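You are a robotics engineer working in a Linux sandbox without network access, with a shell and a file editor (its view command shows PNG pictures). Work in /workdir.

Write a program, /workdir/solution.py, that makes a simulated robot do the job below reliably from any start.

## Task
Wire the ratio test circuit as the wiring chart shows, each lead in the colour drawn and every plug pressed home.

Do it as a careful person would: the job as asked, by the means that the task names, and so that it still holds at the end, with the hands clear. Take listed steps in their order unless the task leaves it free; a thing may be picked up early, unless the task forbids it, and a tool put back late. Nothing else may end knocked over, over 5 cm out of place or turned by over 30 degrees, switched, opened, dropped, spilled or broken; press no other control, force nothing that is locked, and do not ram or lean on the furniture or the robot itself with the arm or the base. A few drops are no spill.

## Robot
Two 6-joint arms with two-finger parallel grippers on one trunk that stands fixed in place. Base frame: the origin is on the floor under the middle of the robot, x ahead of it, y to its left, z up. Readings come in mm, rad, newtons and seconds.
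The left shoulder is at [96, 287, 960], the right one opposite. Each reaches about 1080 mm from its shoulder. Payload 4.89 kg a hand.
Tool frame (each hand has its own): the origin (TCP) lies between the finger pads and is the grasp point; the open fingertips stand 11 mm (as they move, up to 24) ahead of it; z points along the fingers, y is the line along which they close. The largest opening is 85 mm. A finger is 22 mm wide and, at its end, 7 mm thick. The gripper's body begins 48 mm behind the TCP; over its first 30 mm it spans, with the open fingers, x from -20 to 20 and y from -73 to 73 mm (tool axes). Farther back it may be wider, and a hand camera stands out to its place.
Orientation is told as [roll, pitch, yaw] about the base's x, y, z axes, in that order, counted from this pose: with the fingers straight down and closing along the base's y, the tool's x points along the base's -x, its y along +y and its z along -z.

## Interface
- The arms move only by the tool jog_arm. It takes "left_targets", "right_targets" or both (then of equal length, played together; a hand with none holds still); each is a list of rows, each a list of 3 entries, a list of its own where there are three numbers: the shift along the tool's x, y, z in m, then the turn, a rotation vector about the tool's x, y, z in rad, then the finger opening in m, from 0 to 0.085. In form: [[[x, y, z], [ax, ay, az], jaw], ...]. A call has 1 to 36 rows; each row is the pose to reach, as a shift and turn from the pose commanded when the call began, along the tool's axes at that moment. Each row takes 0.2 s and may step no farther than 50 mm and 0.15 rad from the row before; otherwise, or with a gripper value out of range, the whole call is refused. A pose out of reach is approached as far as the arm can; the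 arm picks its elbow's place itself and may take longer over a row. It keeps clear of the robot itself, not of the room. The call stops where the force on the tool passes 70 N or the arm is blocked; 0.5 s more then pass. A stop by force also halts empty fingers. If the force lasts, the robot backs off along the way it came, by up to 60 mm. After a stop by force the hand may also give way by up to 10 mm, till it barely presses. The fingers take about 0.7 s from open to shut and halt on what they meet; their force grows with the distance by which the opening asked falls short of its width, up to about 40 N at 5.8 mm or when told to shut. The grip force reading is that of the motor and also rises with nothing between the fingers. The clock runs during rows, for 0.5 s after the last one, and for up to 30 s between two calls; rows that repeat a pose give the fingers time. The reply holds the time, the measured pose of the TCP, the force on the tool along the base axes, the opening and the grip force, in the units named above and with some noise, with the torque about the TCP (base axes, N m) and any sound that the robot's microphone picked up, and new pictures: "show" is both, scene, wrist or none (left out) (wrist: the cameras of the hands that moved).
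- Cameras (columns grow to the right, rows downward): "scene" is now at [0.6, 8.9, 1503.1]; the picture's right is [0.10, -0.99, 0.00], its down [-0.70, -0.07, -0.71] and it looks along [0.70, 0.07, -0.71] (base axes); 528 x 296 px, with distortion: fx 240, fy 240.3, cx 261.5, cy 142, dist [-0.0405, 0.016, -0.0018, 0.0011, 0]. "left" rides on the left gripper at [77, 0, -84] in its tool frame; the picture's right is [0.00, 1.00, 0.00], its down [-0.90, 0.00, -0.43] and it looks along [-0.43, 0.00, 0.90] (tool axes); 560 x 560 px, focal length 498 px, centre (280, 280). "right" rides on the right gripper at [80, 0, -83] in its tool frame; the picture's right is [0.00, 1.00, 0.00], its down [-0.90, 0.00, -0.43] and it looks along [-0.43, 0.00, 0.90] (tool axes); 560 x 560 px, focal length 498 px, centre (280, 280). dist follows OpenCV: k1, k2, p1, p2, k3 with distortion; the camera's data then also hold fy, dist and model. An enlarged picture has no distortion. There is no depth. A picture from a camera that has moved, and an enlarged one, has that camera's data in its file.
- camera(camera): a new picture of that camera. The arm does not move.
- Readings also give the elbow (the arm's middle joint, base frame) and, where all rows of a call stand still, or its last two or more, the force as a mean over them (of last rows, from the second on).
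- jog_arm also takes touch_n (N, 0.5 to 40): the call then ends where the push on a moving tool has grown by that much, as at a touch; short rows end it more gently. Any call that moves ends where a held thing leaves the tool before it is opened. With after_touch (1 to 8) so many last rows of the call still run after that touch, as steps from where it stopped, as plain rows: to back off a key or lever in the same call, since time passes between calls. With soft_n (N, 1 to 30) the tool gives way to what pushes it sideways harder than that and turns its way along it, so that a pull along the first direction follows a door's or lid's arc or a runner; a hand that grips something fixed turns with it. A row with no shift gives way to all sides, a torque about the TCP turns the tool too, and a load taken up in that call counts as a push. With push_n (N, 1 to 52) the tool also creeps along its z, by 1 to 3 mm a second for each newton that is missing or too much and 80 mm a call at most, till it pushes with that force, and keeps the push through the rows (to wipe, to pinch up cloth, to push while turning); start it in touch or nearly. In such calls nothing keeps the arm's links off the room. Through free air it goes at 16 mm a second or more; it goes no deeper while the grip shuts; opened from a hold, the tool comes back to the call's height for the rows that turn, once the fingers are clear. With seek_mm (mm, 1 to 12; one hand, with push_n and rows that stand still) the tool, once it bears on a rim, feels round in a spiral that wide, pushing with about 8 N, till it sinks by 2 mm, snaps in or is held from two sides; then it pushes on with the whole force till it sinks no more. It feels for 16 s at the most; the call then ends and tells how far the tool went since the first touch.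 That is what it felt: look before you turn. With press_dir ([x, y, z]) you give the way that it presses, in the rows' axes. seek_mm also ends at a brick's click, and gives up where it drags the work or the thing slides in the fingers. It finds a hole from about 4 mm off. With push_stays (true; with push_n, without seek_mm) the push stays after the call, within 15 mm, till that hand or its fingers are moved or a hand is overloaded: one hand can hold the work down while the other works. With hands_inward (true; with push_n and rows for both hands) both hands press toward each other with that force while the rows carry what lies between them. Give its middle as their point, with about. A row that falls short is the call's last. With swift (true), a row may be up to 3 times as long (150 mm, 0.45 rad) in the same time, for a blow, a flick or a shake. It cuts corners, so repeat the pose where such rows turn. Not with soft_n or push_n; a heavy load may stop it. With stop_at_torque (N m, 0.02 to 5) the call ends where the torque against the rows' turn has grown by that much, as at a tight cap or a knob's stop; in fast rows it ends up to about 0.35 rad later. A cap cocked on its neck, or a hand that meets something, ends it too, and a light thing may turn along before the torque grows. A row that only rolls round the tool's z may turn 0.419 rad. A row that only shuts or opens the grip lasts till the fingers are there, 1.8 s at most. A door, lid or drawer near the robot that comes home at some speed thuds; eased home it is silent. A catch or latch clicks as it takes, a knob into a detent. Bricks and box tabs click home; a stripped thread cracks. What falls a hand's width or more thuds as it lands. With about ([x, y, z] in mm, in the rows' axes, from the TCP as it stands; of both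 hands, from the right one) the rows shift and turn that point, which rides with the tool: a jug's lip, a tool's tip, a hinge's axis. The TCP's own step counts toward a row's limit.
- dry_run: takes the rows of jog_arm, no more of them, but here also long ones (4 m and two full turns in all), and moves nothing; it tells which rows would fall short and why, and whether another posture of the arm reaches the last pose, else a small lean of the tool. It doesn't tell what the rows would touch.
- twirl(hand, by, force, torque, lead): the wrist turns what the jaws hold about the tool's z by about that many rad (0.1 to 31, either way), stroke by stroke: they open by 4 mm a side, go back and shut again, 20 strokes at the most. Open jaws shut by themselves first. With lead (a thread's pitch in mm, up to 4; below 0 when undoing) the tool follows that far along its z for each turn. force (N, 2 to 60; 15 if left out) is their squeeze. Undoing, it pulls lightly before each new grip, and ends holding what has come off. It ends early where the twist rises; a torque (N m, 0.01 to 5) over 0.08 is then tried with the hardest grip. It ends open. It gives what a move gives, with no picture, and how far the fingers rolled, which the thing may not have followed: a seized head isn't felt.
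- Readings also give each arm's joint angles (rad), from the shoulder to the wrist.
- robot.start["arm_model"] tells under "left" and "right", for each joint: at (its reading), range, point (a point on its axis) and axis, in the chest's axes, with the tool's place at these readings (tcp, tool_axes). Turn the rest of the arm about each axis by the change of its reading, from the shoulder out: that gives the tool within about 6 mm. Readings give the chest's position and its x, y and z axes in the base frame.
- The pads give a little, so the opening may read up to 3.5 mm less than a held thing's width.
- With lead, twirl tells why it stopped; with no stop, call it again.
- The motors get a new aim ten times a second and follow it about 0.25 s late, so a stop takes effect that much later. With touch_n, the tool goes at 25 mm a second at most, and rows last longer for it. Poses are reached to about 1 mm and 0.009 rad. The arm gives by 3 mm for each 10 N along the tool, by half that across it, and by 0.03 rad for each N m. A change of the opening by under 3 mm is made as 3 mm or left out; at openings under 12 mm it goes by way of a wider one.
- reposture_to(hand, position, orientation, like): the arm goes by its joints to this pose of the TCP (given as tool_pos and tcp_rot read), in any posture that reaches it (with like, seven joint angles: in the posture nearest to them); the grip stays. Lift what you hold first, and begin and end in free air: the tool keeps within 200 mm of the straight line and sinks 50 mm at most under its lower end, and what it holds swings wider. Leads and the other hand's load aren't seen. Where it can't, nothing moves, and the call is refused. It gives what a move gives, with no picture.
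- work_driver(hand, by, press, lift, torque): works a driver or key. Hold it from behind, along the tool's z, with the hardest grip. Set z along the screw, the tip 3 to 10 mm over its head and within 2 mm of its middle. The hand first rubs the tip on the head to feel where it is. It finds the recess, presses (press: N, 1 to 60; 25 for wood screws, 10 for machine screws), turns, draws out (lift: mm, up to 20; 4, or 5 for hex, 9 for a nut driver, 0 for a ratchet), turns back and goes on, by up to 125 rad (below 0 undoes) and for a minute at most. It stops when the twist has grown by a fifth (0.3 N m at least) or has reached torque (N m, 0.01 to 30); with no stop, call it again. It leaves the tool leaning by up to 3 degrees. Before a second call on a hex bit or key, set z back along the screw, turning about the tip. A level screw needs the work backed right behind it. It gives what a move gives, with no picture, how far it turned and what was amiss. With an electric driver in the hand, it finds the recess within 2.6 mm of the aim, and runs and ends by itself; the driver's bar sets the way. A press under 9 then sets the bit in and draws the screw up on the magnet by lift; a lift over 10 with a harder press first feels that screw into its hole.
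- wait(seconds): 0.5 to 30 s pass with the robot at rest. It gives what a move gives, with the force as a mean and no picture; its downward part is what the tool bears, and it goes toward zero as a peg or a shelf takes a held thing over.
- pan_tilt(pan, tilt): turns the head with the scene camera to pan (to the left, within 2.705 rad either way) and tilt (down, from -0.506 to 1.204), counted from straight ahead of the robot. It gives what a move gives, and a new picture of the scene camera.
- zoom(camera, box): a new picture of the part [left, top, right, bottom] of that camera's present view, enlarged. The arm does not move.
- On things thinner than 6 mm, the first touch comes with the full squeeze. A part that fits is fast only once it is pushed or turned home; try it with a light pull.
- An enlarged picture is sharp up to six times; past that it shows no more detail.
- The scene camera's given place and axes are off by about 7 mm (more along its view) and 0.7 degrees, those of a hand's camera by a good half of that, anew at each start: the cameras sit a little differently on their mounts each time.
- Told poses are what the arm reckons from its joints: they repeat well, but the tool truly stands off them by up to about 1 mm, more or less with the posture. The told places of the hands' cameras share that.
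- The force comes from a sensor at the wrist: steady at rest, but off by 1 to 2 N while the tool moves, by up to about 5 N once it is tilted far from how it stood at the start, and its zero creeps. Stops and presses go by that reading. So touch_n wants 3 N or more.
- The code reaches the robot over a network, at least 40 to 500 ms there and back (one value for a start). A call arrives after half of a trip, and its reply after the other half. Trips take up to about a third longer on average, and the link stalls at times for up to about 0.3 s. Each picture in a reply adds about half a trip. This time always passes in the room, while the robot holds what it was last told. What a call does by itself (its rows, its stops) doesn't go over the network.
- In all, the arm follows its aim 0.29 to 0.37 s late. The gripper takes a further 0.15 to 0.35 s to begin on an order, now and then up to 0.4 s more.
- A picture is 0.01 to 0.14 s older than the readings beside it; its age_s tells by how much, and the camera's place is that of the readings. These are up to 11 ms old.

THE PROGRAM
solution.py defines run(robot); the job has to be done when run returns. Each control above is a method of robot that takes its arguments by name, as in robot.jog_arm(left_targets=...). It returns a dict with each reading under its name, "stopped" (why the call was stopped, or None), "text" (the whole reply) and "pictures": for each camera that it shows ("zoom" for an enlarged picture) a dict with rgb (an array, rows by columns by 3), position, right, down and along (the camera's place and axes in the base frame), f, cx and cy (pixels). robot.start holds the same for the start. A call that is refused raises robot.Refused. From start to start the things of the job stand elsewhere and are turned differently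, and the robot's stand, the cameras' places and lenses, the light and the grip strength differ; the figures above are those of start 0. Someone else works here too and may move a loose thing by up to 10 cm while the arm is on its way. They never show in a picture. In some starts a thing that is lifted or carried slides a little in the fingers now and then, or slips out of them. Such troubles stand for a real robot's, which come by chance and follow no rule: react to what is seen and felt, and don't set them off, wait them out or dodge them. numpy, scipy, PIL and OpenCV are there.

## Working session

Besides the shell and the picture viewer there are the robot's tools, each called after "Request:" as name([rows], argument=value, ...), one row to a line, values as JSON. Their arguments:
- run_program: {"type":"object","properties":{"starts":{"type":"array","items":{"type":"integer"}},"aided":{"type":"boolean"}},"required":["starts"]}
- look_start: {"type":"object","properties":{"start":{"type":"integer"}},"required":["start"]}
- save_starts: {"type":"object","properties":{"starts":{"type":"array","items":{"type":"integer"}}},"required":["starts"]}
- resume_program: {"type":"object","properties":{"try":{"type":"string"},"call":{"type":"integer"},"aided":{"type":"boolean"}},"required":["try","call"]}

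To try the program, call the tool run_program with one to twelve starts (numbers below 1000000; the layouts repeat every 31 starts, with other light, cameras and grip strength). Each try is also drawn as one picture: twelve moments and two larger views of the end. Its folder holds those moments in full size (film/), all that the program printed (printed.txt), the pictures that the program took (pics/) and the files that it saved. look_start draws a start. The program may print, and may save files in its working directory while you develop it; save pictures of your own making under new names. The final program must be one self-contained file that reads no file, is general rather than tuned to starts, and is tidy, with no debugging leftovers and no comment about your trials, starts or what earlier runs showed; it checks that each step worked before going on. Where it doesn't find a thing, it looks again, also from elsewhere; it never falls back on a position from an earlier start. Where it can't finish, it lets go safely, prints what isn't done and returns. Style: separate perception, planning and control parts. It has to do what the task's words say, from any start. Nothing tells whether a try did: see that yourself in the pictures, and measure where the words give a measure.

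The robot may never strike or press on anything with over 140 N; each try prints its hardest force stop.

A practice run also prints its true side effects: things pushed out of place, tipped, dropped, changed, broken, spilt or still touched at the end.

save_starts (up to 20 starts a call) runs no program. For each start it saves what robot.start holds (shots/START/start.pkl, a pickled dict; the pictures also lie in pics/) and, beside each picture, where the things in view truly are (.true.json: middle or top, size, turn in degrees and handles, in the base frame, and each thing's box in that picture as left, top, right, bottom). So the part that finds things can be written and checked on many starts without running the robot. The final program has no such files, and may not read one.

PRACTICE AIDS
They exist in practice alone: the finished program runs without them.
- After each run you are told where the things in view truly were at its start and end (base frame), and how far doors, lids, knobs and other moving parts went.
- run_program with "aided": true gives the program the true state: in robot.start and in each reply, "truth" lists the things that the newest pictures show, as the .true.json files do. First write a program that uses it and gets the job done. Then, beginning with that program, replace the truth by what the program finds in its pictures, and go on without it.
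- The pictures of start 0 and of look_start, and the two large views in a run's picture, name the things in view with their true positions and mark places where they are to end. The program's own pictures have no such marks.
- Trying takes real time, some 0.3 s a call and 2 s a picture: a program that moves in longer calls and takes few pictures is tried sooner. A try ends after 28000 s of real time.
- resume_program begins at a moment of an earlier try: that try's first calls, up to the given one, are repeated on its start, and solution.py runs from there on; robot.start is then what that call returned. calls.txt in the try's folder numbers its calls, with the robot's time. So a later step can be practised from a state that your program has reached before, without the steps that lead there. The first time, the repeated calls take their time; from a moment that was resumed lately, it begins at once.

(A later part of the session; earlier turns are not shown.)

```bash
cd /workdir; cat src/20_leads.py src/25_held.py src/30_reach.py
```

```text
# ======================================================================================
# Perception: plugs and cords on the bench
# ======================================================================================

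@dataclass(eq=False)
class Plug:
    colour: str
    place: np.ndarray
    yaw: float
    score: float = 1.0
    socket: int = None              # where it is seated
    picture: np.ndarray = None      # how it looked just after it was pressed home
    proud: float = 0.0              # how far it has come out since

    def point(self, along, across=0.0):
        """A place given along the pin from the front face, and to the left of that."""
        return (self.place + np.multiply.outer(along, heading(self.yaw))
                + np.multiply.outer(across, heading(self.yaw + math.pi / 2)))

    def local(self, points):
        return (points - self.place) @ turn(2, self.yaw)

    @property
    def middle(self):
        return self.point(-BODY_LENGTH / 2)

    @property
    def tail(self):
        return self.point(-TAIL_END)


def patch(xs, ys, step=2.0):
    """Points that fill a rectangle evenly."""
    xs, ys = (np.linspace(*span, max(2, round(abs(span[1] - span[0]) / step) + 1)) for span in (xs, ys))
    return np.array(list(itertools.product(xs, ys)))


def both_sides(points):
    return np.vstack([points, points * (1, -1)])


def laid_out(shape, places, yaws):
    """A flat shape (points x 2) put at each of the places with each of their yaws."""
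    c, s = np.cos(yaws)[:, None], np.sin(yaws)[:, None]
    x, y = shape.T
    return places[:, None] + np.stack([c * x - s * y, s * x + c * y, 0 * c * x], -1)


# Seen from above, from the body's middle: where a plug's colour is (+) and is not (-), and how much that counts.
PLUG_PATTERN = (
    (patch((-14, -6), (-4.5, 4.5), 3), 0.34), (patch((-4, 4), (-4.5, 4.5), 3), 0.33),
    (patch((6, 14), (-4.5, 4.5), 3), 0.33),
    (patch((-23, -18), (-1.8, 1.8)), 0.2), (patch((-33, -26), (-0.7, 0.7)), 0.15),
    (both_sides(patch((-14, 14), (8.7, 10.2), 3)), -0.45), (patch((18, 23), (-5, 5)), -0.35),
    (both_sides(patch((-25, -19), (6, 8))), -0.2),
)
PLUG_FULL_SCORE = sum(weight for _, weight in PLUG_PATTERN if weight > 0)
# Two cords side by side may be as wide as a plug, but lack its closed rim.
PLUG_RIM = (patch((-13, 13), (4.3, 5.0)), patch((-13, 13), (-5.0, -4.3)),
            patch((13.2, 14.2), (-4, 4), 1), patch((-15.5, -14.5), (-4, 4), 1))


class BenchView:
    """What one picture from above shows of the bench in front of the instruments."""

    def __init__(self, view, instruments, last_row):
        self.view = view
        self.height = bench_height(instruments)
        self.scale = view.f / (view.pos[2] - self.height)
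        rows, columns = np.indices((last_row, view.rgb.shape[1]))
        spots = view.on_plane(np.dstack([columns, rows]), UP * self.height)
        self.known = (panel_gap(instruments, spots) > 1.0).astype(np.float32)
        rgb = view.rgb[:last_row]
        shares = colour_shares(balanced(rgb, rgb[self.known > 0]), int(40 * self.scale) | 1)
        level = brightness(rgb).astype(np.uint8)
        self.bright = level > 0.97 * cv2.medianBlur(level, int(40 * self.scale) | 1)
        self.all_shares = shares
        self.shares = {colour: share * self.known for colour, share in shares.items()}
        self.taken = np.minimum(sum(self.shares.values()), 1.0)
        # Contact shadows pass for a little black, so only deep black counts as a thing in the way.
        self.solid = {**self.shares, "black": np.clip((self.shares["black"] - 0.6) / 0.3, 0, 1)}

    def at(self, image, points):
        """A map's values at places (any shape x 3)."""
        pixels = self.view.project(points).reshape(-1, 2)
        padded = np.pad(pixels, ((0, -len(pixels) % 1024), (0, 0))).reshape(-1, 1024, 2)
        return sample(image, padded).ravel()[:len(pixels)].reshape(np.shape(points)[:-1])

    def shows(self, points):
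        pixels = self.view.project(points)
        return bool(np.all(self.view.shows(pixels, 2) & (pixels[..., 1] < len(self.known) - 2)))

    def lowered(self, points, height):
        """Where raised points seem to be, if they are taken to lie at that height above the bench."""
        return self.view.on_plane(self.view.project(points), UP * (self.height + height))

    def blank(self, image, corners, value):
        cv2.fillConvexPoly(image, cv2.convexHull(np.round(self.view.project(corners)).astype(np.int32)), value)

    def plugs(self, colour, seated, least=0.55):
        """The loose plugs of a colour, the clearest first."""
        own = self.shares[colour].copy()
        for plug in seated:
            self.blank(own, body_corners(plug, 2.0), 0.0)
        # Glare leaves only a faint tint on a plug's top, or none, within a rim of full colour.
        closed = cv2.morphologyEx(own, cv2.MORPH_CLOSE, np.ones((round(10 * self.scale) | 1,) * 2, np.uint8))
        glare = self.bright & ndimage.binary_fill_holes(own > 0.5)
        own = np.minimum(closed, 3.0 * own + 0.4 * (colour == "black") + glare)
        crossed = np.maximum(own, 0.65 * np.minimum(sum(self.shares[c] for c in HUES), 1.0))
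        filled = np.maximum(crossed, 0.5 * self.taken)
        thick = cv2.blur(own, (round(9 * self.scale),) * 2) > 0.58
        stride = max(1, round(3 * self.scale))
        seeds = self.view.on_plane(np.argwhere(thick[::stride, ::stride])[:, ::-1] * stride,
                                   UP * (self.height + 1.3 * BODY_HALF))

        def scores(places, yaws):
            return sum(weight * self.at(filled if weight > 0 else own, laid_out(shape, places, yaws)).mean(1)
                       for shape, weight in PLUG_PATTERN) / PLUG_FULL_SCORE

        if not len(seeds):
            return []
        turns = np.arange(0, 360, 15) * DEG
        places, yaws = np.repeat(seeds, len(turns), 0), np.tile(turns, len(seeds))
        rough = scores(places, yaws)
        steps = np.array(list(itertools.product((-1, 0, 1), repeat=3)))
        found = []
        while rough.max() > least - 0.12:
            tries = []
            for back in (0.0, math.pi):
                place, yaw = places[rough.argmax()], yaws[rough.argmax()] + back
                for size in (2.0, 2.0, 1.0, 1.0, 0.5, 0.5):
                    near = place + size * steps * (1, 1, 0), yaw + 3 * DEG * size * steps[:, 2]
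                    values = scores(*near)
                    place, yaw = (v[values.argmax()] for v in near)
                rim = min(self.at(crossed, laid_out(shape, place[None], yaw[None])).mean() for shape in PLUG_RIM)
                tries.append(Plug(colour, place + heading(yaw) * BODY_LENGTH / 2, wrap(yaw),
                                  values.max() - 0.6 * max(0.0, 0.85 - rim)))
            plug = max(tries, key=lambda p: p.score)
            plug.place[2] = self.height + BODY_HALF
            rough[rough.argmax()] = 0
            if plug.score > least and not any(overlap(plug, other) for other in found):
                found.append(plug)
                rough[np.all(np.abs(plug.local(places) + (BODY_LENGTH / 2, 0, 0))[:, :2] < (22, 8), 1)] = 0
        whole = [p for p in found if self.shows(p.point(np.array([-TAIL_END - 5, 4.0])))]
        return sorted(whole, key=lambda p: -p.score)

    def seated_share(self, plug):
        """How much of a seated plug's place shows its colour."""
        top = plug.point(*patch((-28, -10), (-3, 3)).T) + UP * 4.0
        return float(self.at(np.maximum(self.all_shares[plug.colour], 0.4 * self.taken), top).mean())

    def rear_picture(self, plug, out=0.0):
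        """The rear half of a seated plug, supposing that it has come out by so much."""
        along, across = np.meshgrid(np.arange(-TAIL_END - 4, -18.0, 0.5), np.arange(-8, 8.1, 1.0))
        rgb = np.sqrt(sample(self.view.rgb, self.view.project(plug.point(along - out, across))) + 8.0)
        return rgb / rgb.mean()

    def come_out(self, plug):
        """How far a seated plug has moved out of its socket since its picture was taken."""
        outs = np.r_[0.0, np.arange(2.0, 14.0, 0.5)]
        errors = [np.abs(self.rear_picture(plug, out) - plug.picture).mean() for out in outs]
        return float(outs[np.argmin(errors)]) if min(errors) < 0.75 * errors[0] else 0.0

    def cord_near(self, colour, place, yaw):
        """The place and direction of a cord of that colour close to the given ones, or None."""
        sides, turns = map(np.ravel, np.meshgrid(np.linspace(-7, 7, 29), np.linspace(-0.35, 0.35, 11)))
        places = place + np.outer(sides, heading(yaw + math.pi / 2))
        fits = self.at(self.shares[colour], laid_out(patch((-9, 9), (-1.8, 1.8), 1.2), places, yaw + turns)).mean(1)
        best = np.argmax(fits - 0.01 * np.abs(sides))
        return (places[best], yaw + turns[best]) if fits[best] > 0.55 else None

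    def trace(self, plug, others, length=None, strangers=()):
        """Follows a plug's cord, of that length if known, and not into the cords of strangers. Gives, for each other
        plug, the cost of the best way there and its points; under None, the best way that need not end at a plug."""
        step, turns = 5.0, np.array([0, 0.09, -0.09, 0.2, -0.2, 0.36, -0.36])
        own = cv2.GaussianBlur(self.shares[plug.colour], (0, 0), self.scale) / 0.8
        for other in (plug, *others, *strangers):
            self.blank(own, body_corners(other, 0.5), 0.0)
        for stranger in strangers:
            line = np.vstack([stranger.middle, self.trace(stranger, [], 50.0)[None][1]])
            cv2.polylines(own, [np.round(self.view.project(line)).astype(np.int32)], False, 0.0, round(7 * self.scale))
        support = np.maximum(np.minimum(own, 1), 0.55 * cv2.GaussianBlur(self.taken, (0, 0), self.scale))
        support = np.where(self.known > 0, support, 0.45).astype(np.float32) - 0.45
        tails = [self.lowered(p.tail, 3.0) for p in (plug, *others)]
        places = tails[0] + np.outer(np.repeat([-2, 0, 2], 3), heading(plug.yaw + math.pi / 2))
        yaws, costs = plug.yaw + math.pi + np.tile([-0.15, 0, 0.15], 3), np.zeros(9)
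        history, ends = [], {}
        for count in range(1, round((length + 50 if length else 800) / step) + 1):
            parents = np.repeat(np.arange(len(costs)), len(turns))
            bends = np.tile(turns, len(costs))
            yaws = yaws[parents] + bends
            ahead = laid_out(np.array([[step / 2, 0], [step, 0]]), places[parents], yaws)
            costs = costs[parents] + (0.55 - self.at(support, ahead).mean(1)) ** 2 * 2 + 3.0 * bends ** 2
            order = np.argsort(costs)
            cells = np.round(np.column_stack([ahead[order, 1, :2] / 1.5, yaws[order] / 0.14])).astype(np.int64)
            order = order[np.sort(np.unique(cells @ (1 << 40, 1 << 20, 1), return_index=True)[1])[:500]]
            places, yaws, costs = ahead[order, 1], yaws[order], costs[order]
            history.append((places, parents[order]))
            for other, tail in zip(others, tails[1:]):
                total = costs + (np.linalg.norm(places - tail, axis=1) / 4) ** 2 + (wrap(yaws - other.yaw) / 0.4) ** 2
                if length:
                    total += min(((count * step - length) / 22) ** 2, 25)
                if count * step > 150 and total.min() < ends.get(other, (math.inf,))[0]:
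                    ends[other] = (total.min(), count, total.argmin())
            if costs[0] - 0.6 * count < ends.get(None, (math.inf,))[0]:
                ends[None] = (costs[0] - 0.6 * count, count, 0)

        def way(count, index):
            points = []
            for places, parents in history[count - 1::-1]:
                points.append(places[index])
                index = parents[index]
            return np.array([tails[0]] + points[::-1])

        return {other: (cost, way(count, index)) for other, (cost, count, index) in ends.items()}


def bench_height(instruments):
    return float(np.mean([i.centre[2] for i in instruments])) - SOCKET_HEIGHT


def panel_gap(instruments, points):
    """How far places lie in front of the nearest instrument's panel."""
    nearest = np.abs(points[..., 1, None] - all_sockets(instruments)[:, 1]).argmin(-1)
    owner = np.repeat(np.arange(len(instruments)), [i.count for i in instruments])[nearest]
    return -np.choose(owner, [i.to_local(points)[..., 0] for i in instruments])


def body_corners(plug, margin=0.0):
    half = (-BODY_HALF - margin, BODY_HALF + margin)
    return plug.place + box_corners((-BODY_LENGTH - margin, margin), half, half) @ turn(2, plug.yaw).T


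def overlap(plug, other):
    """Whether two plugs as seen would share much of their bodies."""
    inside = np.abs(other.local(plug.point(np.linspace(-30, -2, 8)))[:, :2] + (BODY_LENGTH / 2 + 3, 0))
    return np.all(inside < (BODY_LENGTH / 2 + 3, 1.4 * BODY_HALF), 1).sum() >= 3


def best_view(views, place):
    return min(views, key=lambda v: np.linalg.norm((v.view.pos - place)[:2]))


@dataclass(eq=False)
class Lead:
    colour: str
    plugs: list = field(default_factory=list)       # those of its two plugs whose places are known
    wire: Wire = None                               # settled once a plug is seated
    tries: int = 0                                  # steps spent on it since a plug of it was seated

    @property
    def seated(self):
        return [plug for plug in self.plugs if plug.socket is not None]

    @property
    def loose(self):
        return [plug for plug in self.plugs if plug.socket is None]

    def twin(self, plug):
        return next((other for other in self.plugs if other is not plug), None)


class Layout:
    """Where the plugs are and which two belong to one lead, kept up from look to look."""
    NO_WAY = 45.0                   # the cost of a pair whose cord can't be followed

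    def __init__(self, wires):
        self.wires = wires
        self.leads = [Lead(wire.colour) for wire in wires]
        self.lengths = {}
        self.certainty = {colour: 0.0 for colour in COLOURS}
        self.views = []

    @property
    def plugs(self):
        return [plug for lead in self.leads for plug in lead.plugs]

    @property
    def seated(self):
        return [plug for lead in self.leads for plug in lead.seated]

    @property
    def all_found(self):
        return len(self.plugs) == 2 * len(self.wires)

    @property
    def wired(self):
        return sum(not plug.proud for plug in self.seated) == 2 * len(self.wires)

    def update(self, views, doubtful=False):
        """Takes in new pictures, the first two from the usual viewpoints.
        With doubtful, poorer matches pass for plugs."""
        self.views = views
        for lead in self.leads:
            for plug in lead.seated:
                if max(view.seated_share(plug) for view in views) < 0.25:
                    lead.plugs.remove(plug)
                else:
                    view = best_view(views[:2], plug.place)
                    plug.picture = view.rear_picture(plug) if plug.picture is None else plug.picture
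                    plug.proud = view.come_out(plug)
            if not lead.seated:
                lead.wire = None
        for colour in {lead.colour for lead in self.leads}:
            leads = [lead for lead in self.leads if lead.colour == colour]
            missing = sum(2 - len(lead.seated) for lead in leads)
            if missing:
                self._pair(leads, self._loose_plugs(colour, 0.56 if doubtful else 0.68)[:missing])

    def found_again(self, plug, view):
        """A loose plug in a closer picture, or None. One that lies on top of cords seems to have moved a little."""
        for seen in view.plugs(plug.colour, self.seated):
            gaps = {other: np.linalg.norm(seen.middle - other.middle)
                    for other in self.plugs if other.colour == plug.colour}
            alike = abs(wrap(seen.yaw - plug.yaw)) < 25 * DEG
            if min(gaps, key=gaps.get) is plug and gaps[plug] < (25 if alike else 9):
                return seen
        return None

    def lost_plug(self, lead, length):
        """A guess at a lead's unseen plug, straight on from where its cord is last seen, and the cord from there."""
        known = lead.plugs[0]
        ways = [view.trace(known, [], length)[None] for view in self.views if view.shows(known.tail)]
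        seen = min(ways, key=lambda way: way[0], default=(0, []))[1]
        if len(seen) < 10:
            return None
        onward = unit(seen[-1] - seen[-4])
        cord = np.vstack([seen, seen[-1] + np.outer(np.arange(5, length, 5), onward)])
        cord = cord[arc_lengths(cord) <= length][::-1]
        return Plug(lead.colour, cord[0] + TAIL_END * onward, math.atan2(onward[1], onward[0]), 0.0), cord

    def _loose_plugs(self, colour, least):
        ranked = [(plug.score - 0.2 * (view is not best_view(self.views, plug.middle)), plug)
                  for view in self.views for plug in view.plugs(colour, self.seated, least)]
        found = []
        for _, plug in sorted(ranked, key=lambda entry: -entry[0]):
            if not any(overlap(plug, other) for other in found):
                found.append(plug)
        return found

    def _cord_costs(self, colour, ends):
        """For each two plugs, how badly the pictures support a cord between them."""
        costs, measured = {}, []
        for k, plug in enumerate(ends[:-1]):
            for view in self.views:
                if not view.shows(plug.tail):
                    continue
                ways = view.trace(plug, [end for end in ends if end is not plug], self.lengths.get(colour))
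                for other in ends[k + 1:]:
                    cost, points = ways[other]
                    costs[plug, other] = costs[other, plug] = min(cost, costs.get((plug, other), self.NO_WAY))
                    if cost < 15:
                        measured.append((cost, arc_lengths(points)[-1]))
        if measured and colour not in self.lengths:
            self.lengths[colour] = min(measured)[1]
        return costs

    def _pair(self, leads, found):
        """Shares the loose plugs out among the leads of a colour: by their cords, and by where
        each lead's plugs lay before."""
        colour = leads[0].colour
        ends = found + [plug for lead in leads for plug in lead.seated]
        if colour not in self.lengths:
            self._cord_costs(colour, ends)
        costs = self._cord_costs(colour, ends) if len(leads) > 1 else {}
        memory = np.clip(self.certainty[colour] / 2, 3.0, 25.0)

        def moved(plug, lead):
            gaps = [np.linalg.norm(plug.middle - old.middle) for old in lead.loose]
            return min(min(gaps, default=math.inf) / 30.0, 1.0) if lead.plugs else 0.0

        options = {}
        slots = [lead for lead in leads for _ in range(2 - len(lead.seated))]
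        for owners in itertools.permutations(slots, len(found)):
            plugs = [lead.seated + [p for p, owner in zip(found, owners) if owner is lead] for lead in leads]
            cost = (sum(costs.get(tuple(pair), self.NO_WAY) for pair in plugs)
                    + memory * sum(moved(p, owner) for p, owner in zip(found, owners)))
            key = frozenset(frozenset(pair) for pair in plugs)
            options[key] = min(options.get(key, (math.inf,)), (cost, plugs), key=lambda option: option[0])
        best, *others = sorted(options.values(), key=lambda option: option[0])
        self.certainty[colour] = others[0][0] - best[0] if others else 2 * self.NO_WAY
        for lead, plugs in zip(leads, best[1]):
            lead.plugs = plugs


# ======================================================================================
# Perception: the plug between the fingers, and the socket ahead of it
# ======================================================================================

@dataclass
class Hold:
    """How a plug sits in the hand: its front face in the tool frame, and the hand's tilt that levels it."""
    place: np.ndarray
    tilt: float
    clarity: float = 0.0


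def plug_edges(on_edge):
    """The straight edges of a plug that its hand's camera sees from behind and above, with weights."""
    h, flat, back = BODY_HALF, BODY_HALF - CHAMFER, -BODY_LENGTH
    front, rear = -CHAMFER, back + CHAMFER
    if on_edge:
        h, flat, corner = np.array([h + flat, h - flat, 2 * flat]) / math.sqrt(2)
        half = [((rear, flat, h), (rear, h, flat), 0.8), ((back, 0, corner), (back, corner, 0), 0.7),
                ((rear, h, -flat), (back, corner, 0), 0.7)]
    else:
        half = [((rear, 0, h), (rear, flat, h), 1.0), ((back, 0, flat), (back, flat, flat), 0.7),
                ((rear, flat, h), (back, flat, flat), 0.4), ((rear, h, -flat), (back, flat, -flat), 1.0)]
    half += [((front, 0, h), (front, flat, h), 1.5), ((front, flat, h), (front, h, flat), 1.2),
             ((rear, flat, h), (rear + 13, flat, h), 0.7), ((front - 13, flat, h), (front, flat, h), 0.7),
             ((rear, h, -flat), (rear, h, flat), 1.0),
             ((back - 3.5, RELIEF_RADII[0], 0), (-TAIL_END, RELIEF_RADII[1], 0), 0.6)]
    ends = np.array([edge[:2] for edge in half], float)
    return np.vstack([ends, ends * (1, -1, 1)]), np.tile([edge[2] for edge in half], 2)


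def fit_hold(view, pose, expected, on_edge):
    """Fits the plug's edges to a picture of the hand that holds it, starting from the expected hold."""
    ends, weights = plug_edges(on_edge)
    image = np.sqrt(view.rgb.astype(np.float32) + 8)
    level = Pose(pose.pos, 0.0, expected.tilt).axes
    middle = expected.place @ level.T - (BODY_LENGTH / 2, 0, 0)
    ray = unit(middle - (view.pos - pose.pos) @ pose.axes @ level.T)
    ways = np.array([(-ray[2], 0, ray[0]), (ray[0], 0, ray[2]), (0, 1, 0)])
    shares = np.linspace(0.15, 0.85, 6)[:, None]

    def in_tool(states, points):
        """A state is the shift across the line of sight, along it and sideways, the pitch and the skew."""
        turns = Rotation.from_euler("yz", states[:, 3:] * (-DEG, DEG)).as_matrix()
        moved = (points + (BODY_LENGTH / 2, 0, 0)) @ turns.transpose(0, 2, 1)
        return (moved + (middle + states[:, :3] @ ways)[:, None]) @ level

    def scores(states, smooth, reach):
        a, b = np.moveaxis(view.project(pose.to_base(in_tool(states, ends.reshape(-1, 3))))
                           .reshape(len(states), -1, 2, 1, 2), 2, 0)
        normal = (b - a)[..., ::-1] * (1, -1)
        normal *= reach / np.linalg.norm(normal, axis=-1, keepdims=True)
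        points = a + shares * (b - a)
        one, other = (sample(smooth, (points + side * normal).reshape(len(states), -1, 2)) for side in (1, -1))
        contrast = np.linalg.norm((one - other).reshape(len(states), len(ends), -1, 3).mean(2), axis=2)
        return (contrast / (contrast + 1.0)) @ weights / weights.sum()

    coarse, fine = (cv2.GaussianBlur(image, (0, 0), sigma) for sigma in (1.8, 0.9))
    states = np.array(list(itertools.product(np.arange(-9, 9, 0.5), np.arange(-9, 10, 3), (-0.8, -0.27, 0.27, 0.8),
                                             np.arange(-21, 22, 3), (0.0,))))
    values = scores(states, coarse, 3.0)
    steps = np.array(list(itertools.product((-1, 0, 1), repeat=5))) * (0.2, 1.2, 0.2, 1.2, 1.0)
    fits = []
    for _ in range(6):
        state = states[values.argmax()]
        values[np.all(np.abs(states - state) <= (0.6, 6, 2, 3, 1), 1)] = 0
        for size in (1, 1, 1, 0.5, 0.5, 0.5, 0.25, 0.25, 0.12):
            near = scores(state + size * steps, *((coarse, 2.0) if size == 1 else (fine, 1.3)))
            state = state + size * steps[near.argmax()]
        fits.append((near.max(), state))
    clarity, state = max(fits, key=lambda fit: fit[0])
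    tip = in_tool(state[None], np.array([[PIN_LENGTH, 0, 0]]))[0, 0]
    tilt = expected.tilt - state[3] * DEG
    return Hold(tip - PIN_LENGTH * Pose(tip, 0.0, tilt).axes[0], tilt, clarity)


def find_ring(view, place, yaw, reach=5.0):
    """Where the bright ring round an empty socket's hole is, near a place on the panel; None if it isn't."""
    t = np.arange(24) * math.pi / 12
    frame = np.array([heading(yaw + math.pi / 2), UP])
    shifts = patch((-reach, reach), (-reach, reach), 0.15)
    grey = np.sqrt(cv2.GaussianBlur(brightness(view.rgb), (0, 0), 0.8) + 8)
    inside, ring, outside = (sample(grey, view.project(
        place + (shifts[:, None] + radius * np.column_stack([np.cos(t), np.sin(t)])) @ frame))
        for radius in (SOCKET_RING - 1.0, SOCKET_RING, SOCKET_RING + 1.2))
    contrast = np.sort(ring - np.maximum(inside, outside), 1)[:, 2:-6].mean(1)
    return place + shifts[contrast.argmax()] @ frame if contrast.max() > 0.8 else None


def shows_colour(view, pose, hold, colour):
    """Whether the plug in the hand has that colour."""
    body = patch((-BODY_LENGTH - 6, -CHAMFER - 1), (-2.5, 2.5), 1.0)
    points = np.column_stack([body, np.where(body[:, 0] < -BODY_LENGTH, RELIEF_RADII[1], BODY_HALF - 1)])
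    pixels = view.project(pose.to_base(hold.place + points @ Pose(hold.place, 0.0, hold.tilt).axes))
    rgb = sample(view.rgb.astype(np.float32), pixels[None])[0]
    tint = chroma(rgb).mean() / (rgb.mean() + 15)
    if abs(tint) < 0.19:
        return colour == "black"
    return colour == min(HUES, key=lambda c: abs(wrap(np.angle(tint) - HUES[c][0])))


# ======================================================================================
# Planning: what an arm reaches
# ======================================================================================

ARM_BASE = {"left": np.array([60.0, 420.0, 960.0]), "right": np.array([60.0, -420.0, 960.0])}
ARM_OFFSET = 133.5                  # of the wrist from the arm's plane
WRIST_LINK = 100.0
TOOL_LENGTH = 242.0
ARM_STRETCH = 803.0                 # shoulder to wrist, with the elbow still a little bent
WRIST_TURN = 163 * DEG              # the last joint's range, less a margin


def arm_posture(hand, pose):
    """The arm's bearing, its stretch and the angle of its last joint at a pose."""
    axes = pose.axes
    wrist = pose.pos - TOOL_LENGTH * axes[:, 2] - ARM_BASE[hand]
    radius = max(math.hypot(*wrist[:2]), ARM_OFFSET)
    bearing = math.atan2(wrist[1], wrist[0]) + SIDE[hand] * math.asin(ARM_OFFSET / radius)
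    normal = heading(bearing + math.pi / 2)
    link = unit(np.cross(axes[:, 2], normal))
    inner = wrist - WRIST_LINK * link
    stretch = np.linalg.norm(inner - normal * (inner @ normal))
    return bearing, stretch, math.atan2(-link @ axes[:, 1], -link @ axes[:, 0])


def reachable_yaw(hand, pose):
    """The pose's yaw, unwrapped so that the last joint need not pass its stop to get there."""
    bearing, _, joint = arm_posture(hand, pose)
    return bearing + joint + wrap(pose.yaw - bearing - joint)


def reaches(hand, pose):
    _, stretch, joint = arm_posture(hand, pose)
    return 250.0 < stretch < ARM_STRETCH and abs(joint) < WRIST_TURN


def within_reach(hand, pose):
    """The pose, drawn toward the arm's base if it is too far out."""
    way = unit((ARM_BASE[hand] - pose.pos) * (1, 1, 0))
    nearer = (pose.shifted(step * way) for step in range(0, 500, 10))
    return next((p for p in nearer if arm_posture(hand, p)[1] < ARM_STRETCH), pose)
```

```bash
cd /workdir; cat src/35_grasp.py src/40_plan.py
```

```text
# ======================================================================================
# Planning: how to take hold of a plug or a cord
# ======================================================================================

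PLUG_TILT = 10 * DEG                # leaning back this far, the hand's body stays off the panel
INSTRUMENT_HEIGHT = 120.0           # at the panels, at most
LOW_TIPS, HIGH_TIPS = 1.3, 4.4      # fingertips over the bench; high ones clear a cord that lies flat


def finger_length(opening):
    """How far the fingertips stand ahead of the TCP."""
    return float(np.interp(opening, (0, 13, 26, 50, 85), (24.3, 24.2, 23.75, 21.0, 11.0)))


@functools.lru_cache(maxsize=None)
def hand_points(opening):
    """Points on the outside of the hand at a small opening, in the tool frame."""
    inner, tip = opening / 2, finger_length(opening)
    blocks = (((-11, 11), (inner, inner + 7), (tip - 6, tip), 4),       # fingertip
              ((-10, 10), (inner + 7, inner + 13), (0, tip - 8), 5),    # finger
              ((-19, 19), (inner, inner + 27), (-14, -3), 9),           # its joint
              ((-19, 19), (inner + 27, 53), (-36, -30), 9),             # link
              ((-19, 19), (0, 66), (-62, -52), 12),                     # knuckle
              ((-38, 38), (0, 25), (-130, -78), 25),                    # wrist
              ((-55, 0), (0, 25), (-123, -85), 25),
              ((50, 100), (0, 20), (-115, -75), 20))                    # camera
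    points = np.vstack([np.column_stack([flat, np.full(len(flat), z)])
                        for xs, ys, zs, step in blocks for flat in [patch(xs, ys, step)] for z in zs])
    return np.vstack([points, points * (1, -1, 1)])


def clear_of(points, instruments, plugs, margin=3.0):
    """Whether a hand with these points can come down from above past the instruments and plugs."""
    low = points[points[:, 2] < bench_height(instruments) + INSTRUMENT_HEIGHT]
    if len(low) and panel_gap(instruments, low).min() < margin:
        return False
    for plug in plugs:
        if np.linalg.norm((plug.middle - points.mean(0))[:2]) > 140:
            continue
        x, y, z = plug.local(low).T
        half = np.where((x < 0) & (x > -BODY_LENGTH), BODY_HALF, np.where(x > 0, 2.0, 4.0))
        room = 0.5 if plug.socket is None else margin
        if np.any((x < PIN_LENGTH + room) & (x > -TAIL_END - room) & (np.abs(y) < half + room) & (z < half + room)):
            return False
    return True


def pose_over(place, yaw, tilt, roll, opening, tips):
    """The pose whose tool axis runs through a place, with the hand's lowest point at the height tips."""
    pose = Pose(place, yaw, tilt, roll)
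    axis = pose.axes[:, 2]
    return pose.shifted(axis * (tips - pose.to_base(hand_points(opening))[:, 2].min()) / axis[2])


@dataclass
class Grasp:
    pose: Pose
    opening: float
    cost: float
    part: str                       # "body", "end" (the pin or the strain relief), "cord", or "rake" (no hold)
    place: np.ndarray               # where on the lead it takes hold
    slide: np.ndarray = field(default_factory=lambda: np.zeros(3))      # out from under things, before lifting
    arc: float = 0.0                # length of cord between the fingers and the plug
    course: float = 0.0             # the direction of the cord there


class GraspPlanner:
    """Tries out ways to take one plug, or its cord, among what lies round it in a picture."""

    def __init__(self, view, plug, plugs, instruments, attempts, boldness):
        self.view, self.plug, self.instruments, self.attempts = view, plug, instruments, attempts
        self.leeway = 1.0 + 2.0 * boldness ** 2
        self.others = [other for other in plugs if other is not plug]
        self.things = np.minimum(sum(view.solid.values()), 1.0)
        view.blank(self.things, body_corners(plug, 1.5), 0.0)
        view.blank(self.things, plug.point(*patch((-TAIL_END - 12, PIN_LENGTH), (-5, 5), 99).T), 0.0)
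        self.covered = self._covered() if boldness < 3 else np.zeros(0)
        # Neighbours, with as much of their cords as is still off the bench.
        self.near = np.vstack([np.zeros((0, 3))] + [other.point(np.arange(-TAIL_END - 25, PIN_LENGTH, 2.0))
                                                    for other in self.others if other.socket is None and boldness < 2])

    def _covered(self):
        """The places along the plug where a cord or a seated plug is above it."""
        view, plug = self.view, self.plug
        xs = np.arange(-TAIL_END - 10, PIN_LENGTH + 1, 1.0)
        on_body = (xs > -BODY_LENGTH) & (xs < 0)
        foreign = sum(share for colour, share in view.solid.items() if colour != plug.colour)
        coloured = sum(share for colour, share in view.solid.items() if colour not in (plug.colour, "black"))
        top = UP * np.where(on_body, BODY_HALF, 2.0)[:, None]
        seen = np.where(xs < -1, view.at(foreign, plug.point(xs) + top), view.at(coloured, plug.point(xs) + top)) > 0.5
        for colour, where in ((plug.colour, xs < PIN_LENGTH), ("black", xs >= -1)):
            cords = view.solid[colour] * self.things
            beside = [ndimage.maximum_filter1d(view.at(cords, plug.point(xs, side) + top), 11)
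                      for side in (-10.5, 10.5)]
            seen |= where & (np.minimum(*beside) > 0.5)
        for other in self.others:
            if other.socket is not None:
                x, y, _ = other.local(plug.point(xs)).T
                seen |= (x > -TAIL_END - 8) & (np.abs(y) < 2 * BODY_HALF + 2)
        return xs[seen]

    def clutter(self, pose, opening, half):
        """The area of cords and other things under the fingertips and between them and what they take."""
        shape = both_sides(patch((-12, 12), (min(half, opening / 2), opening / 2 + 8), 1.5))
        points = pose.to_base(np.column_stack([shape, np.full(len(shape), finger_length(opening))]))
        points[:, 2] = self.view.height + 4.0
        return float(self.view.at(self.things, points).mean() * np.prod(np.ptp(shape[:len(shape) // 2], axis=0)) * 2)

    def fits(self, pose, opening):
        x, y, _ = np.abs((self.near - pose.pos) @ pose.axes).T
        return (not np.any((x < 11.5) & (y < opening / 2 + 7))
                and clear_of(pose.to_base(hand_points(opening)), self.instruments, self.others))

    def _tried(self, part, place):
        """What it costs to do again what has not helped before."""
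        near = 15 if part in ("cord", "rake") else 9
        return 8.0 * sum(any(kind == part and np.linalg.norm((place - spot)[:2]) < near for kind, spot in attempt)
                         for attempt in self.attempts) ** 2

    def _best(self, options, hand):
        """The cheapest of these ways to take the plug itself that the hand can make."""
        plug, best = self.plug, None
        crossed = np.any((self.covered > -TAIL_END) & (self.covered < 2))
        for cost, along, across, skew, tilt, roll, opening, tips in sorted(options):
            if best and cost >= best.cost:
                break
            if np.any(np.abs(self.covered - along) < 13.5):
                continue
            place = plug.point(along, across)
            pose = pose_over(place, wrap(plug.yaw + skew), tilt, roll, opening, self.view.height + tips)
            part = "body" if -BODY_LENGTH - 8 < along < 8 else "end"
            area = self.clutter(pose, opening, 4.0)
            if area > self.leeway * (8 if tips < HIGH_TIPS else 20 if crossed else 150):
                continue
            cost += 0.03 * area + self._tried(part, place)
            if (best and cost >= best.cost) or not reaches(hand, pose) or not self.fits(pose, opening):
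                continue
            slide = self._slide(along)
            if self.fits(pose.shifted(slide + UP * 3), 2 * BODY_HALF):
                best = Grasp(pose, opening, cost + 0.05 * np.linalg.norm(slide), part, place, slide)
        return best

    def _slide(self, along):
        """The way back that draws the plug out from under what lies over it ahead of a place."""
        ahead = self.covered[self.covered > along]
        return -heading(self.plug.yaw) * (PIN_LENGTH + 6 - ahead.min()) if len(ahead) else np.zeros(3)

    def for_seating(self, hand):
        """A grasp of the plug's body from which it can go straight into a socket."""
        ways = [(0.0, 24.0, 0.0, 0, 0), (1.0, 20.0, 0.0, 0, 0), (2.5, 17.5, 0.0, 0, 0)]
        for sign in (1, -1):
            ways += [(2.0, 20.0, 2.0 * sign, 0, 0), (2.5, 24.0, 4.0 * sign, 0, 0),
                     (2.0, 24.0, 0.0, 10 * sign, 0), (3.5, 27.0, 0.0, 19 * sign, 0),
                     (2.0, 20.0, 0.0, 0, 6 * sign), (3.5, 19.0, 0.0, 0, 12 * sign), (4.5, 22.0, 0.0, 10 * sign, 12),
                     (4.5, 22.0, 0.0, 10 * sign, -12)]
        return self._best([(cost + extra + 2.0 * (tips == HIGH_TIPS), along, across, skew * DEG, PLUG_TILT, roll * DEG,
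                            opening, tips)
                           for cost, opening, across, skew, roll in ways
                           for along, extra in ((-18.0, 0.0), (-16.5, 1.0), (-21.0, 0.7), (-24.0, 2.5))
                           for tips in (LOW_TIPS, HIGH_TIPS) if tips == LOW_TIPS or roll == 0], hand)

    def for_shifting(self, hand):
        """Any hold on the plug that is good enough to move it."""
        options = []
        for back, turned in ((0.0, 0.0), (math.pi, 1.0)):
            for along, extra in ((-16.0, 0.0), (-9.0, 0.7), (-23.0, 0.7), (-2.0, 2.0), (-30.0, 2.0),
                                 (13.0, 3.0), (-45.0, 3.0)):
                ways = [(0.0, 22.0, 0.0, 0, LOW_TIPS), (1.5, 17.5, 0.0, 0, LOW_TIPS),
                        (1.5, 22.0, 0.0, 0, HIGH_TIPS), (3.0, 17.5, 0.0, 0, HIGH_TIPS)]
                if extra < 1:
                    ways += [(abs(roll) / 5, 17.5, 0.0, roll, 0.3) for roll in (10, -10, 15, -15, 19, -19, 22, -22)]
                if extra > 2:
                    ways += [(2.0 + 1.5 * (tips == HIGH_TIPS), 12.0, across, 0, tips)
                             for across in (0.0, 1.5, -1.5) for tips in (LOW_TIPS, HIGH_TIPS)]
                    ways = [(cost + 4.0 * (tips == HIGH_TIPS), *way, tips) for cost, *way, tips in ways]
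                options += [(turned + extra + cost + tilt / 5, along, across, back, tilt * DEG, roll * DEG,
                             opening, tips)
                            for cost, opening, across, roll, tips in ways for tilt in (0, 10) if tilt == 0 or roll == 0]
        return self._best(options, hand)

    def for_cord(self, hand, place, course, arc):
        """A pinch of the cord where it lies on the bench at that place and in that direction."""
        best, slide = None, unit((place - self.plug.middle) * (1, 1, 0)) * np.linalg.norm(self._slide(-TAIL_END))
        for back, opening, tilt in itertools.product((0.0, math.pi), (16.0, 12.0), (4, 12, 22)):
            pose = pose_over(place, wrap(course + back), tilt * DEG, 0.0, opening, self.view.height)
            cost = tilt / 8 + (16 - opening) / 4 + abs(pose.yaw) + self._tried("cord", place)
            if best and cost >= best.cost:
                continue
            area = self.clutter(pose, opening, 6.0)
            if area < self.leeway * 10 and reaches(hand, pose) and self.fits(pose, opening):
                free = self.fits(pose.shifted(slide + UP * 8), 2 * CORD_RADIUS)
                best = Grasp(pose, opening, cost + 0.2 * area, "cord", place, slide * free, arc, course)
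        return best

    def for_raking(self, hand, place, course, arc):
        """Shut fingertips set down between the panel and that place on the lead, to draw it away from there."""
        if abs(math.sin(course)) < 0.6:
            return None
        seated = [other for other in self.others if other.socket is not None]
        for beyond, tilt in itertools.product((18.0, 23.0, 15.5, 28.0, 13.5), (14, 22, 30)):
            pose = pose_over(place + (beyond, 0, 0), 0.0, tilt * DEG, 0.0, 0.0, self.view.height)
            area, points = self.clutter(pose, 0.0, 0.0), pose.to_base(hand_points(0.0))
            if (area < self.leeway * 15 and reaches(hand, pose)
                    and clear_of(points, self.instruments, [self.plug, *self.others], 2.0)
                    and all(clear_of(points - (back, 0, 0), self.instruments, seated) for back in (15, 30, 45))):
                cost = 1.0 + tilt / 20 + 0.5 * max(0.0, 18 - beyond) + 0.1 * area + self._tried("rake", place)
                return Grasp(pose, 0.0, cost, "rake", place, arc=arc, course=course)
        return None


# ======================================================================================
# Planning: what to do next
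# ======================================================================================

@dataclass
class Step:
    """One plug to be seated in a socket, or else moved by a shift and a turn of the hand."""
    lead: Lead
    plug: Plug
    hand: str
    grasp: Grasp
    cost: float
    socket: int = None
    shift: np.ndarray = None
    twist: float = 0.0


@dataclass
class Insertion:
    """A socket, the way into it and the hold on the plug that is to go in."""
    place: np.ndarray
    yaw: float
    hold: Hold = field(default_factory=lambda: Hold(np.array([-17.7, 0.0, 23.6]), PLUG_TILT))

    def pose(self, depth):
        """The hand's pose that has the pin this deep in the socket."""
        tip = self.hold.place + PIN_LENGTH * Pose(self.place, 0.0, self.hold.tilt).axes[0]
        pose = Pose(self.place, self.yaw, max(self.hold.tilt, PLUG_TILT - 3 * DEG))
        return pose.placing(tip, self.place + depth * heading(self.yaw))

    def depth(self, pose):
        return (pose.pos - self.pose(0.0).pos) @ heading(self.yaw)


def seating_pose(place, yaw):
    """The hand's pose that holds a plug with its front face at a place in the usual way."""
    return Insertion(place, yaw).pose(PIN_LENGTH)


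class Planner:
    """Chooses the next step from the latest layout. It takes the leads in the order in which the wired
    ones are least in the way of the rest; a plug that can't be taken as it lies is moved to a free place."""
    ROUND = 12                      # tries at a lead, ever bolder, before the others have their turn

    def __init__(self, layout, instruments):
        self.layout, self.instruments = layout, instruments
        self.sockets = all_sockets(instruments)
        self.attempts = []          # parts and places of the grasps since a plug was last seated
        self.stuck = 0              # looks in a row after which no step was found
        self.depth = 200.0          # how far from the panels the bench is known to reach

    def gap(self, points):
        return panel_gap(self.instruments, points)

    def astray(self, points):
        """How far places lie outside the part of the bench where things are set down."""
        y, (left, right) = points[..., 1], self.sockets[[0, -1], 1]
        return np.max([0 * y, self.gap(points) - self.depth, y - left - 90, right - 90 - y], 0)

    def grasps(self, view, lead, plug):
        boldness = self.stuck + 4 * (lead.tries % self.ROUND) // self.ROUND
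        return GraspPlanner(view, plug, self.layout.plugs, self.instruments, self.attempts, boldness)

    def cord_length(self, colour):
        spans = [np.linalg.norm(np.subtract(*self.sockets[list(wire.sockets)]))
                 for wire in self.layout.wires if wire.colour == colour]
        return self.layout.lengths.get(colour, max(spans) + 120.0)

    def wire_for(self, lead):
        """The wire of the chart that a lead is to be. Leads not yet begun share the open ones by nearness."""
        if lead.wire is not None:
            return lead.wire
        kin = [other for other in self.layout.leads if other.colour == lead.colour]
        fresh = [other for other in kin if other.wire is None]
        wires = [wire for wire in self.layout.wires
                 if wire.colour == lead.colour and all(wire is not other.wire for other in kin)]
        order = min(itertools.permutations(wires), key=lambda order: sum(
            (self.sockets[list(wire.sockets), 1].mean() - plug.point(-110.0)[1]) ** 2
            for wire, other in zip(order, fresh) for plug in other.plugs))
        return order[fresh.index(lead)]

    def free_sockets(self, lead):
        return [k for k in self.wire_for(lead).sockets if k not in [plug.socket for plug in lead.seated]]

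    def hands_for(self, socket):
        pose = seating_pose(self.sockets[socket], 0.0)
        return [hand for hand in HANDS if reaches(hand, pose) and reaches(hand, pose.shifted(UP * 40))]

    def next_step(self):
        layout = self.layout
        if not layout.seated and not any(lead.tries for lead in layout.leads):
            self.depth = max([self.depth] + [self.gap(plug.middle) - 15 for plug in layout.plugs])
        for lead in layout.leads:
            for plug in lead.seated:
                if plug.proud and lead.tries < 4:
                    grasp = Grasp(seating_pose(plug.place, plug.yaw), 23.0, 0.0, "body", plug.middle)
                    hand = max(self.hands_for(plug.socket), key=lambda hand: SIDE[hand] * plug.place[1])
                    return Step(lead, plug, hand, grasp, 0.0, plug.socket)
        leads = [lead for lead in layout.leads if lead.plugs and len(lead.seated) < 2]
        handicaps = {lead: regret - 12.0 * len(lead.seated) + 60.0 * (lead.tries // self.ROUND)
                     for lead, regret in zip(leads, self.regrets(leads))}
        best, least = None, math.inf
        for lead in sorted(leads, key=handicaps.get):
            step = self.step_for(lead) if handicaps[lead] < least else None
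            if step and handicaps[lead] + 0.3 * step.cost < least:
                best, least = step, handicaps[lead] + 0.3 * step.cost
        return best

    def step_for(self, lead):
        steps = self.seatings(lead)
        if min((step.grasp.cost for step in steps), default=math.inf) >= 8:
            steps += [step for plug in lead.loose for step in self.shiftings(lead, plug, self.cord_of(lead, plug))]
        if not steps and len(lead.plugs) == 1:
            guess = self.layout.lost_plug(lead, self.cord_length(lead.colour))
            steps = self.shiftings(lead, *guess) if guess else []
        return min(steps, key=lambda step: step.cost, default=None)

    def seatings(self, lead):
        steps, wired = [], [other.wire for other in self.layout.leads if len(other.seated) == 2]
        for plug in lead.loose:
            planner = self.grasps(best_view(self.layout.views, plug.middle), lead, plug)
            grasp_by = functools.cache(planner.for_seating)
            for socket in self.free_sockets(lead):
                later, places = self.outlook(lead, plug, socket)
                later += sum(self.hindrance(wire, places[2]) for wire in wired)
                for hand in self.hands_for(socket):
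                    grasp = grasp_by(hand)
                    if grasp:
                        across = max(0.0, -SIDE[hand] * (self.sockets[socket, 1] + plug.place[1]))
                        steps.append(Step(lead, plug, hand, grasp, grasp.cost + 0.005 * across + later, socket))
        return steps

    def barred(self, socket, places):
        """How far (0 to 1) a plug in that socket keeps the fingers from places on the bench."""
        aside = np.abs(places[..., 1] - self.sockets[socket, 1])
        return np.clip((80 - aside) / 25, 0, 1) * np.clip((110 - self.gap(places)) / 50, 0, 1)

    def hindrance(self, wire, places):
        """What it costs to take plugs at places once a wire is made. Its cord lies in a V,
        with a curl at the point that pins catch in."""
        a, b = self.sockets[list(wire.sockets), 1]
        half, aside, gap = abs(a - b) / 2, np.abs(places[..., 1] - (a + b) / 2), self.gap(places)
        point = TAIL_END + 0.8 * math.sqrt(max(self.cord_length(wire.colour) ** 2 / 4 - half ** 2, 0))
        outside = np.hypot(np.maximum(gap - np.interp(aside, (0, half), (point, 70)), 0), np.maximum(aside - half, 0))
        curl = np.clip(1.5 - np.hypot(aside, gap - point + 15) / 40, 0, 1)
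        barred = sum(self.barred(socket, places) for socket in wire.sockets)
        return 5.0 * np.clip(1 - outside / 40, 0, 1) + 5.0 * curl + 8.0 * barred

    def outlook(self, lead, plug, socket):
        """What it costs later to seat this plug in this socket now, and the places that must be free for it: its
        own, its twin's, and the one where the twin comes to lie. The cord is springy and keeps its U shape."""
        twin, place = lead.twin(plug), self.sockets[socket]
        if lead.seated or twin is None:
            return 0.0, np.array([plug.middle] * 3)
        way = math.copysign(1.0, twin.yaw)
        ahead = way * (place[1] - plug.place[1])
        nearer = np.interp(ahead, (-100, -30, 150), (0, 70, 55))
        nearer *= 1.0 if plug.place[0] < twin.place[0] else -0.7 * (ahead > 0)
        gap = max(self.gap(twin.middle) - nearer, np.interp(ahead, (-100, -50), (70, 35)))
        aside = np.interp(ahead, (-400, -130, 0, 60, 150, 250), (300, 80, 50, -60, -140, -170))
        after = np.array([place[0] - gap, place[1] + way * aside, twin.place[2]])
        cost = 8.0 * self.barred(socket, after) + 0.1 * self.astray(after) + 0.01 * np.linalg.norm(after - twin.middle)
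        return cost, np.array([plug.middle, twin.middle, after])

    def regrets(self, leads):
        """For each lead, how much more the rest of the job costs if it goes first than in the best order."""
        wires = [*map(self.wire_for, leads), *(lead.wire for lead in self.layout.leads if len(lead.seated) == 2)]
        tables = []                 # for each lead and way to begin it: the cost now, and what each other lead adds
        for lead in leads:
            rows = [np.zeros(len(leads) + 1)] * (not lead.loose)
            for plug, socket in itertools.product(lead.loose, self.free_sockets(lead)):
                cost, places = self.outlook(lead, plug, socket)
                added = [self.hindrance(wire, places) @ (1.0, 0.5, 0.8) for wire in wires]
                rows.append(np.r_[added[:len(leads)], cost + sum(added[len(leads):])
                                  + 0.3 * max(0.0, 60 - self.gap(plug.middle))])
            tables.append(np.array(rows))

        def starting_with(k, done):
            return tables[k][:, [*done, -1]].sum(1).min() + rest(done | {k})

        @functools.cache
        def rest(done):
            return min((starting_with(k, done) for k in range(len(leads)) if k not in done), default=0.0)

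        return [starting_with(k, frozenset()) - rest(frozenset()) for k in range(len(leads))]

    def cord_of(self, lead, plug):
        twin = lead.twin(plug)
        view = best_view(self.layout.views, plug.middle)
        strangers = [other for other in self.layout.plugs if other.colour == lead.colour and other not in lead.plugs]
        ways = view.trace(plug, [twin] if twin else [], self.cord_length(lead.colour), strangers)
        return (ways[twin] if twin and ways[twin][0] < 25 else ways[None])[1]

    def shiftings(self, lead, plug, cord):
        """Ways to move a plug to where it can be taken: by itself, by its cord, or raked away from the panel."""
        view, arcs, seen = best_view(self.layout.views, plug.middle), arc_lengths(cord), plug in lead.plugs
        spots = []
        for k in range(4, len(cord) - 3, 2):
            found = view.cord_near(plug.colour, cord[k], math.atan2(*(cord[k + 2] - cord[k - 2])[1::-1]))
            if found and arcs[k] < self.cord_length(lead.colour) - 120 and self.gap(found[0]) < self.depth + 15:
                spots.append((*found, arcs[k]))
        on_plug = [(plug.point(along), plug.yaw, 0.0) for along in (-16.0, -28.0, -42.0) if seen]
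        by_panel = [(place, yaw, arc) for place, yaw, arc in on_plug + spots if arc < 140 and self.gap(place) < 85]
        planner, steps = self.grasps(view, lead, plug), []
        for hand in HANDS:
            grasps = [planner.for_shifting(hand) if seen else None]
            grasps += itertools.islice(filter(None, (planner.for_cord(hand, *spot) for spot in spots)), 8)
            grasps += [planner.for_raking(hand, *spot) for spot in by_panel]
            steps += [self.shifting(lead, plug, hand, grasp, cord[arcs < grasp.arc + 50]) for grasp in grasps if grasp]
        return list(filter(None, steps))

    def clearance(self, plug, cord):
        """A function that tells how far places are from everything but this plug and stretch of its cord."""
        low = np.r_[self.sockets[:, 0].min() - 360, self.sockets[:, 1].min() - 200]
        high = self.sockets[:, :2].max(0) + (0, 200)
        cell = 2.5
        grid = np.dstack([*np.meshgrid(*(np.arange(a, b, cell) for a, b in zip(low, high)), indexing="ij")])
        points = np.dstack([grid, np.full(grid.shape[:2], bench_height(self.instruments) + 4.0)])
        views = self.layout.views
        nearest = np.argmin([np.abs(points[..., 1] - view.view.pos[1]) for view in views], 0)
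        covers = [view.at(sum(view.solid.values()), points) for view in views]
        full = (np.choose(nearest, covers) > 0.5).astype(np.uint8)

        def draw(line, width, value):
            cells = np.round((line[:, :2] - low) / cell)[:, ::-1].astype(np.int32)
            cv2.polylines(full, [cells], False, value, round(width / cell))

        draw(cord, 10, 0)
        draw(plug.point(np.array([PIN_LENGTH - 6, -TAIL_END])), 22, 0)
        for other in self.layout.plugs:
            if other is not plug:
                draw(other.point(np.array([0, -TAIL_END])), 13 if other.socket is None else 45, 1)
        distances = ndimage.distance_transform_edt(1 - full) * cell
        return lambda places: ndimage.map_coordinates(distances, np.moveaxis((places[..., :2] - low) / cell, -1, 0),
                                                      order=1, mode="nearest")

    def shifting(self, lead, plug, hand, grasp, cord):
        """The best move with this grasp. A plug follows the hand as one piece with it, or
        trails behind it when raked by its cord or pulled by a longer stretch of it."""
        raking, firm = grasp.part == "rake", grasp.part in ("body", "end")
        shifts = np.array([far * heading(way * DEG) for far in (*np.arange(25, 120, 15), 130, 150, 175, 200, 230)
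                           for way in ([180] if raking else range(0, 360, 15))])
        twists = np.zeros(len(shifts))
        if firm:
            shifts, twists = np.tile(shifts, (5, 1)), np.repeat(np.array([0, 40, -40, 80, -80]) * DEG, len(shifts))
        ends = grasp.place + shifts
        inside = (self.gap(ends) < self.depth) & (self.gap(ends) > 50)
        if grasp.arc < (1 if raking else 55):
            offset = (plug.middle - grasp.place)[None, :2]
            middles, yaws = laid_out(offset, ends, twists)[:, 0], plug.yaw + twists
        else:
            inside &= raking | (shifts @ (grasp.place - plug.middle) > 0)
            middles, link = np.tile(plug.middle, (len(ends), 1)), np.linalg.norm(grasp.place - plug.middle) - 15
            for share in np.linspace(0.05, 1, 20):
                away = (middles - grasp.place - share * shifts) * (1, 1, 0)
                middles -= away * np.maximum(1 - link / np.linalg.norm(away, axis=1), 0)[:, None]
            turned = np.minimum(np.linalg.norm(middles - plug.middle, axis=1) / 40, 1)
            yaws = plug.yaw + turned * wrap(np.arctan2(away[:, 1], away[:, 0]) - plug.yaw)
        clearance = self.clearance(plug, cord)
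        room = clearance(laid_out(patch((-16, 16), (0, 0), 8), middles, yaws)).min(1)
        gaps, travel = self.gap(middles), np.linalg.norm(shifts, axis=1)
        costs = (0.9 * np.maximum(22 - room, 0) + 0.12 * np.maximum(40 - room, 0)
                 + 0.4 * np.maximum(12 - clearance(ends), 0)
                 + 0.5 * np.maximum(45 + 30 * np.abs(np.sin(yaws)) - gaps, 0) + 0.03 * np.maximum(100 - gaps, 0)
                 + 0.025 * travel + 1.5 * np.abs(twists) + 4.0 * (np.abs(wrap(yaws)) > 125 * DEG)
                 + 20.0 * (np.linalg.norm(middles - plug.middle, axis=1) < 24))
        costs += 0.1 * self.astray(middles)
        if raking:
            costs += sum(0.2 * np.maximum(10 - clearance(ends - share * shifts), 0) for share in (0.25, 0.5, 0.75))
        inside &= self.astray(middles) <= max(0.0, self.astray(plug.middle) - 50)
        twin = lead.twin(plug)
        if twin is not None:
            spare = self.cord_length(lead.colour) - grasp.arc - np.linalg.norm(ends - twin.tail, axis=1)
            costs += 0.05 * np.maximum(60 - spare, 0)
            if twin.socket is not None:
                inside &= spare > 35
        hands = {h for socket in self.free_sockets(lead) for h in self.hands_for(socket)}
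        for k in sorted(np.nonzero(inside)[0], key=lambda k: costs[k])[:150]:
            pose = moved_pose(grasp, shifts[k], twists[k])
            again = seating_pose(middles[k] + 16 * heading(yaws[k]), yaws[k])
            if (reaches(hand, pose) and abs(reachable_yaw(hand, pose) - reachable_yaw(hand, grasp.pose)) < math.pi
                    and any(reaches(h, again) for h in hands)
                    and clear_of(pose.to_base(hand_points(grasp.opening)), self.instruments, self.layout.seated)):
                doubt = 0.0 if firm else 2.0 + 0.02 * grasp.arc
                across = max(0.0, -SIDE[hand] * grasp.place[1])
                return Step(lead, plug, hand, grasp, 8.0 + grasp.cost + doubt + 0.01 * across + costs[k],
                            None, shifts[k], twists[k])
        return None


def moved_pose(grasp, shift, twist):
    """The hand's pose after a shift of the place that it holds and a turn about the upright there."""
    pose = grasp.pose
    return Pose(grasp.place + shift + turn(2, twist) @ (pose.pos - grasp.place), pose.yaw + twist, pose.tilt, pose.roll)
```

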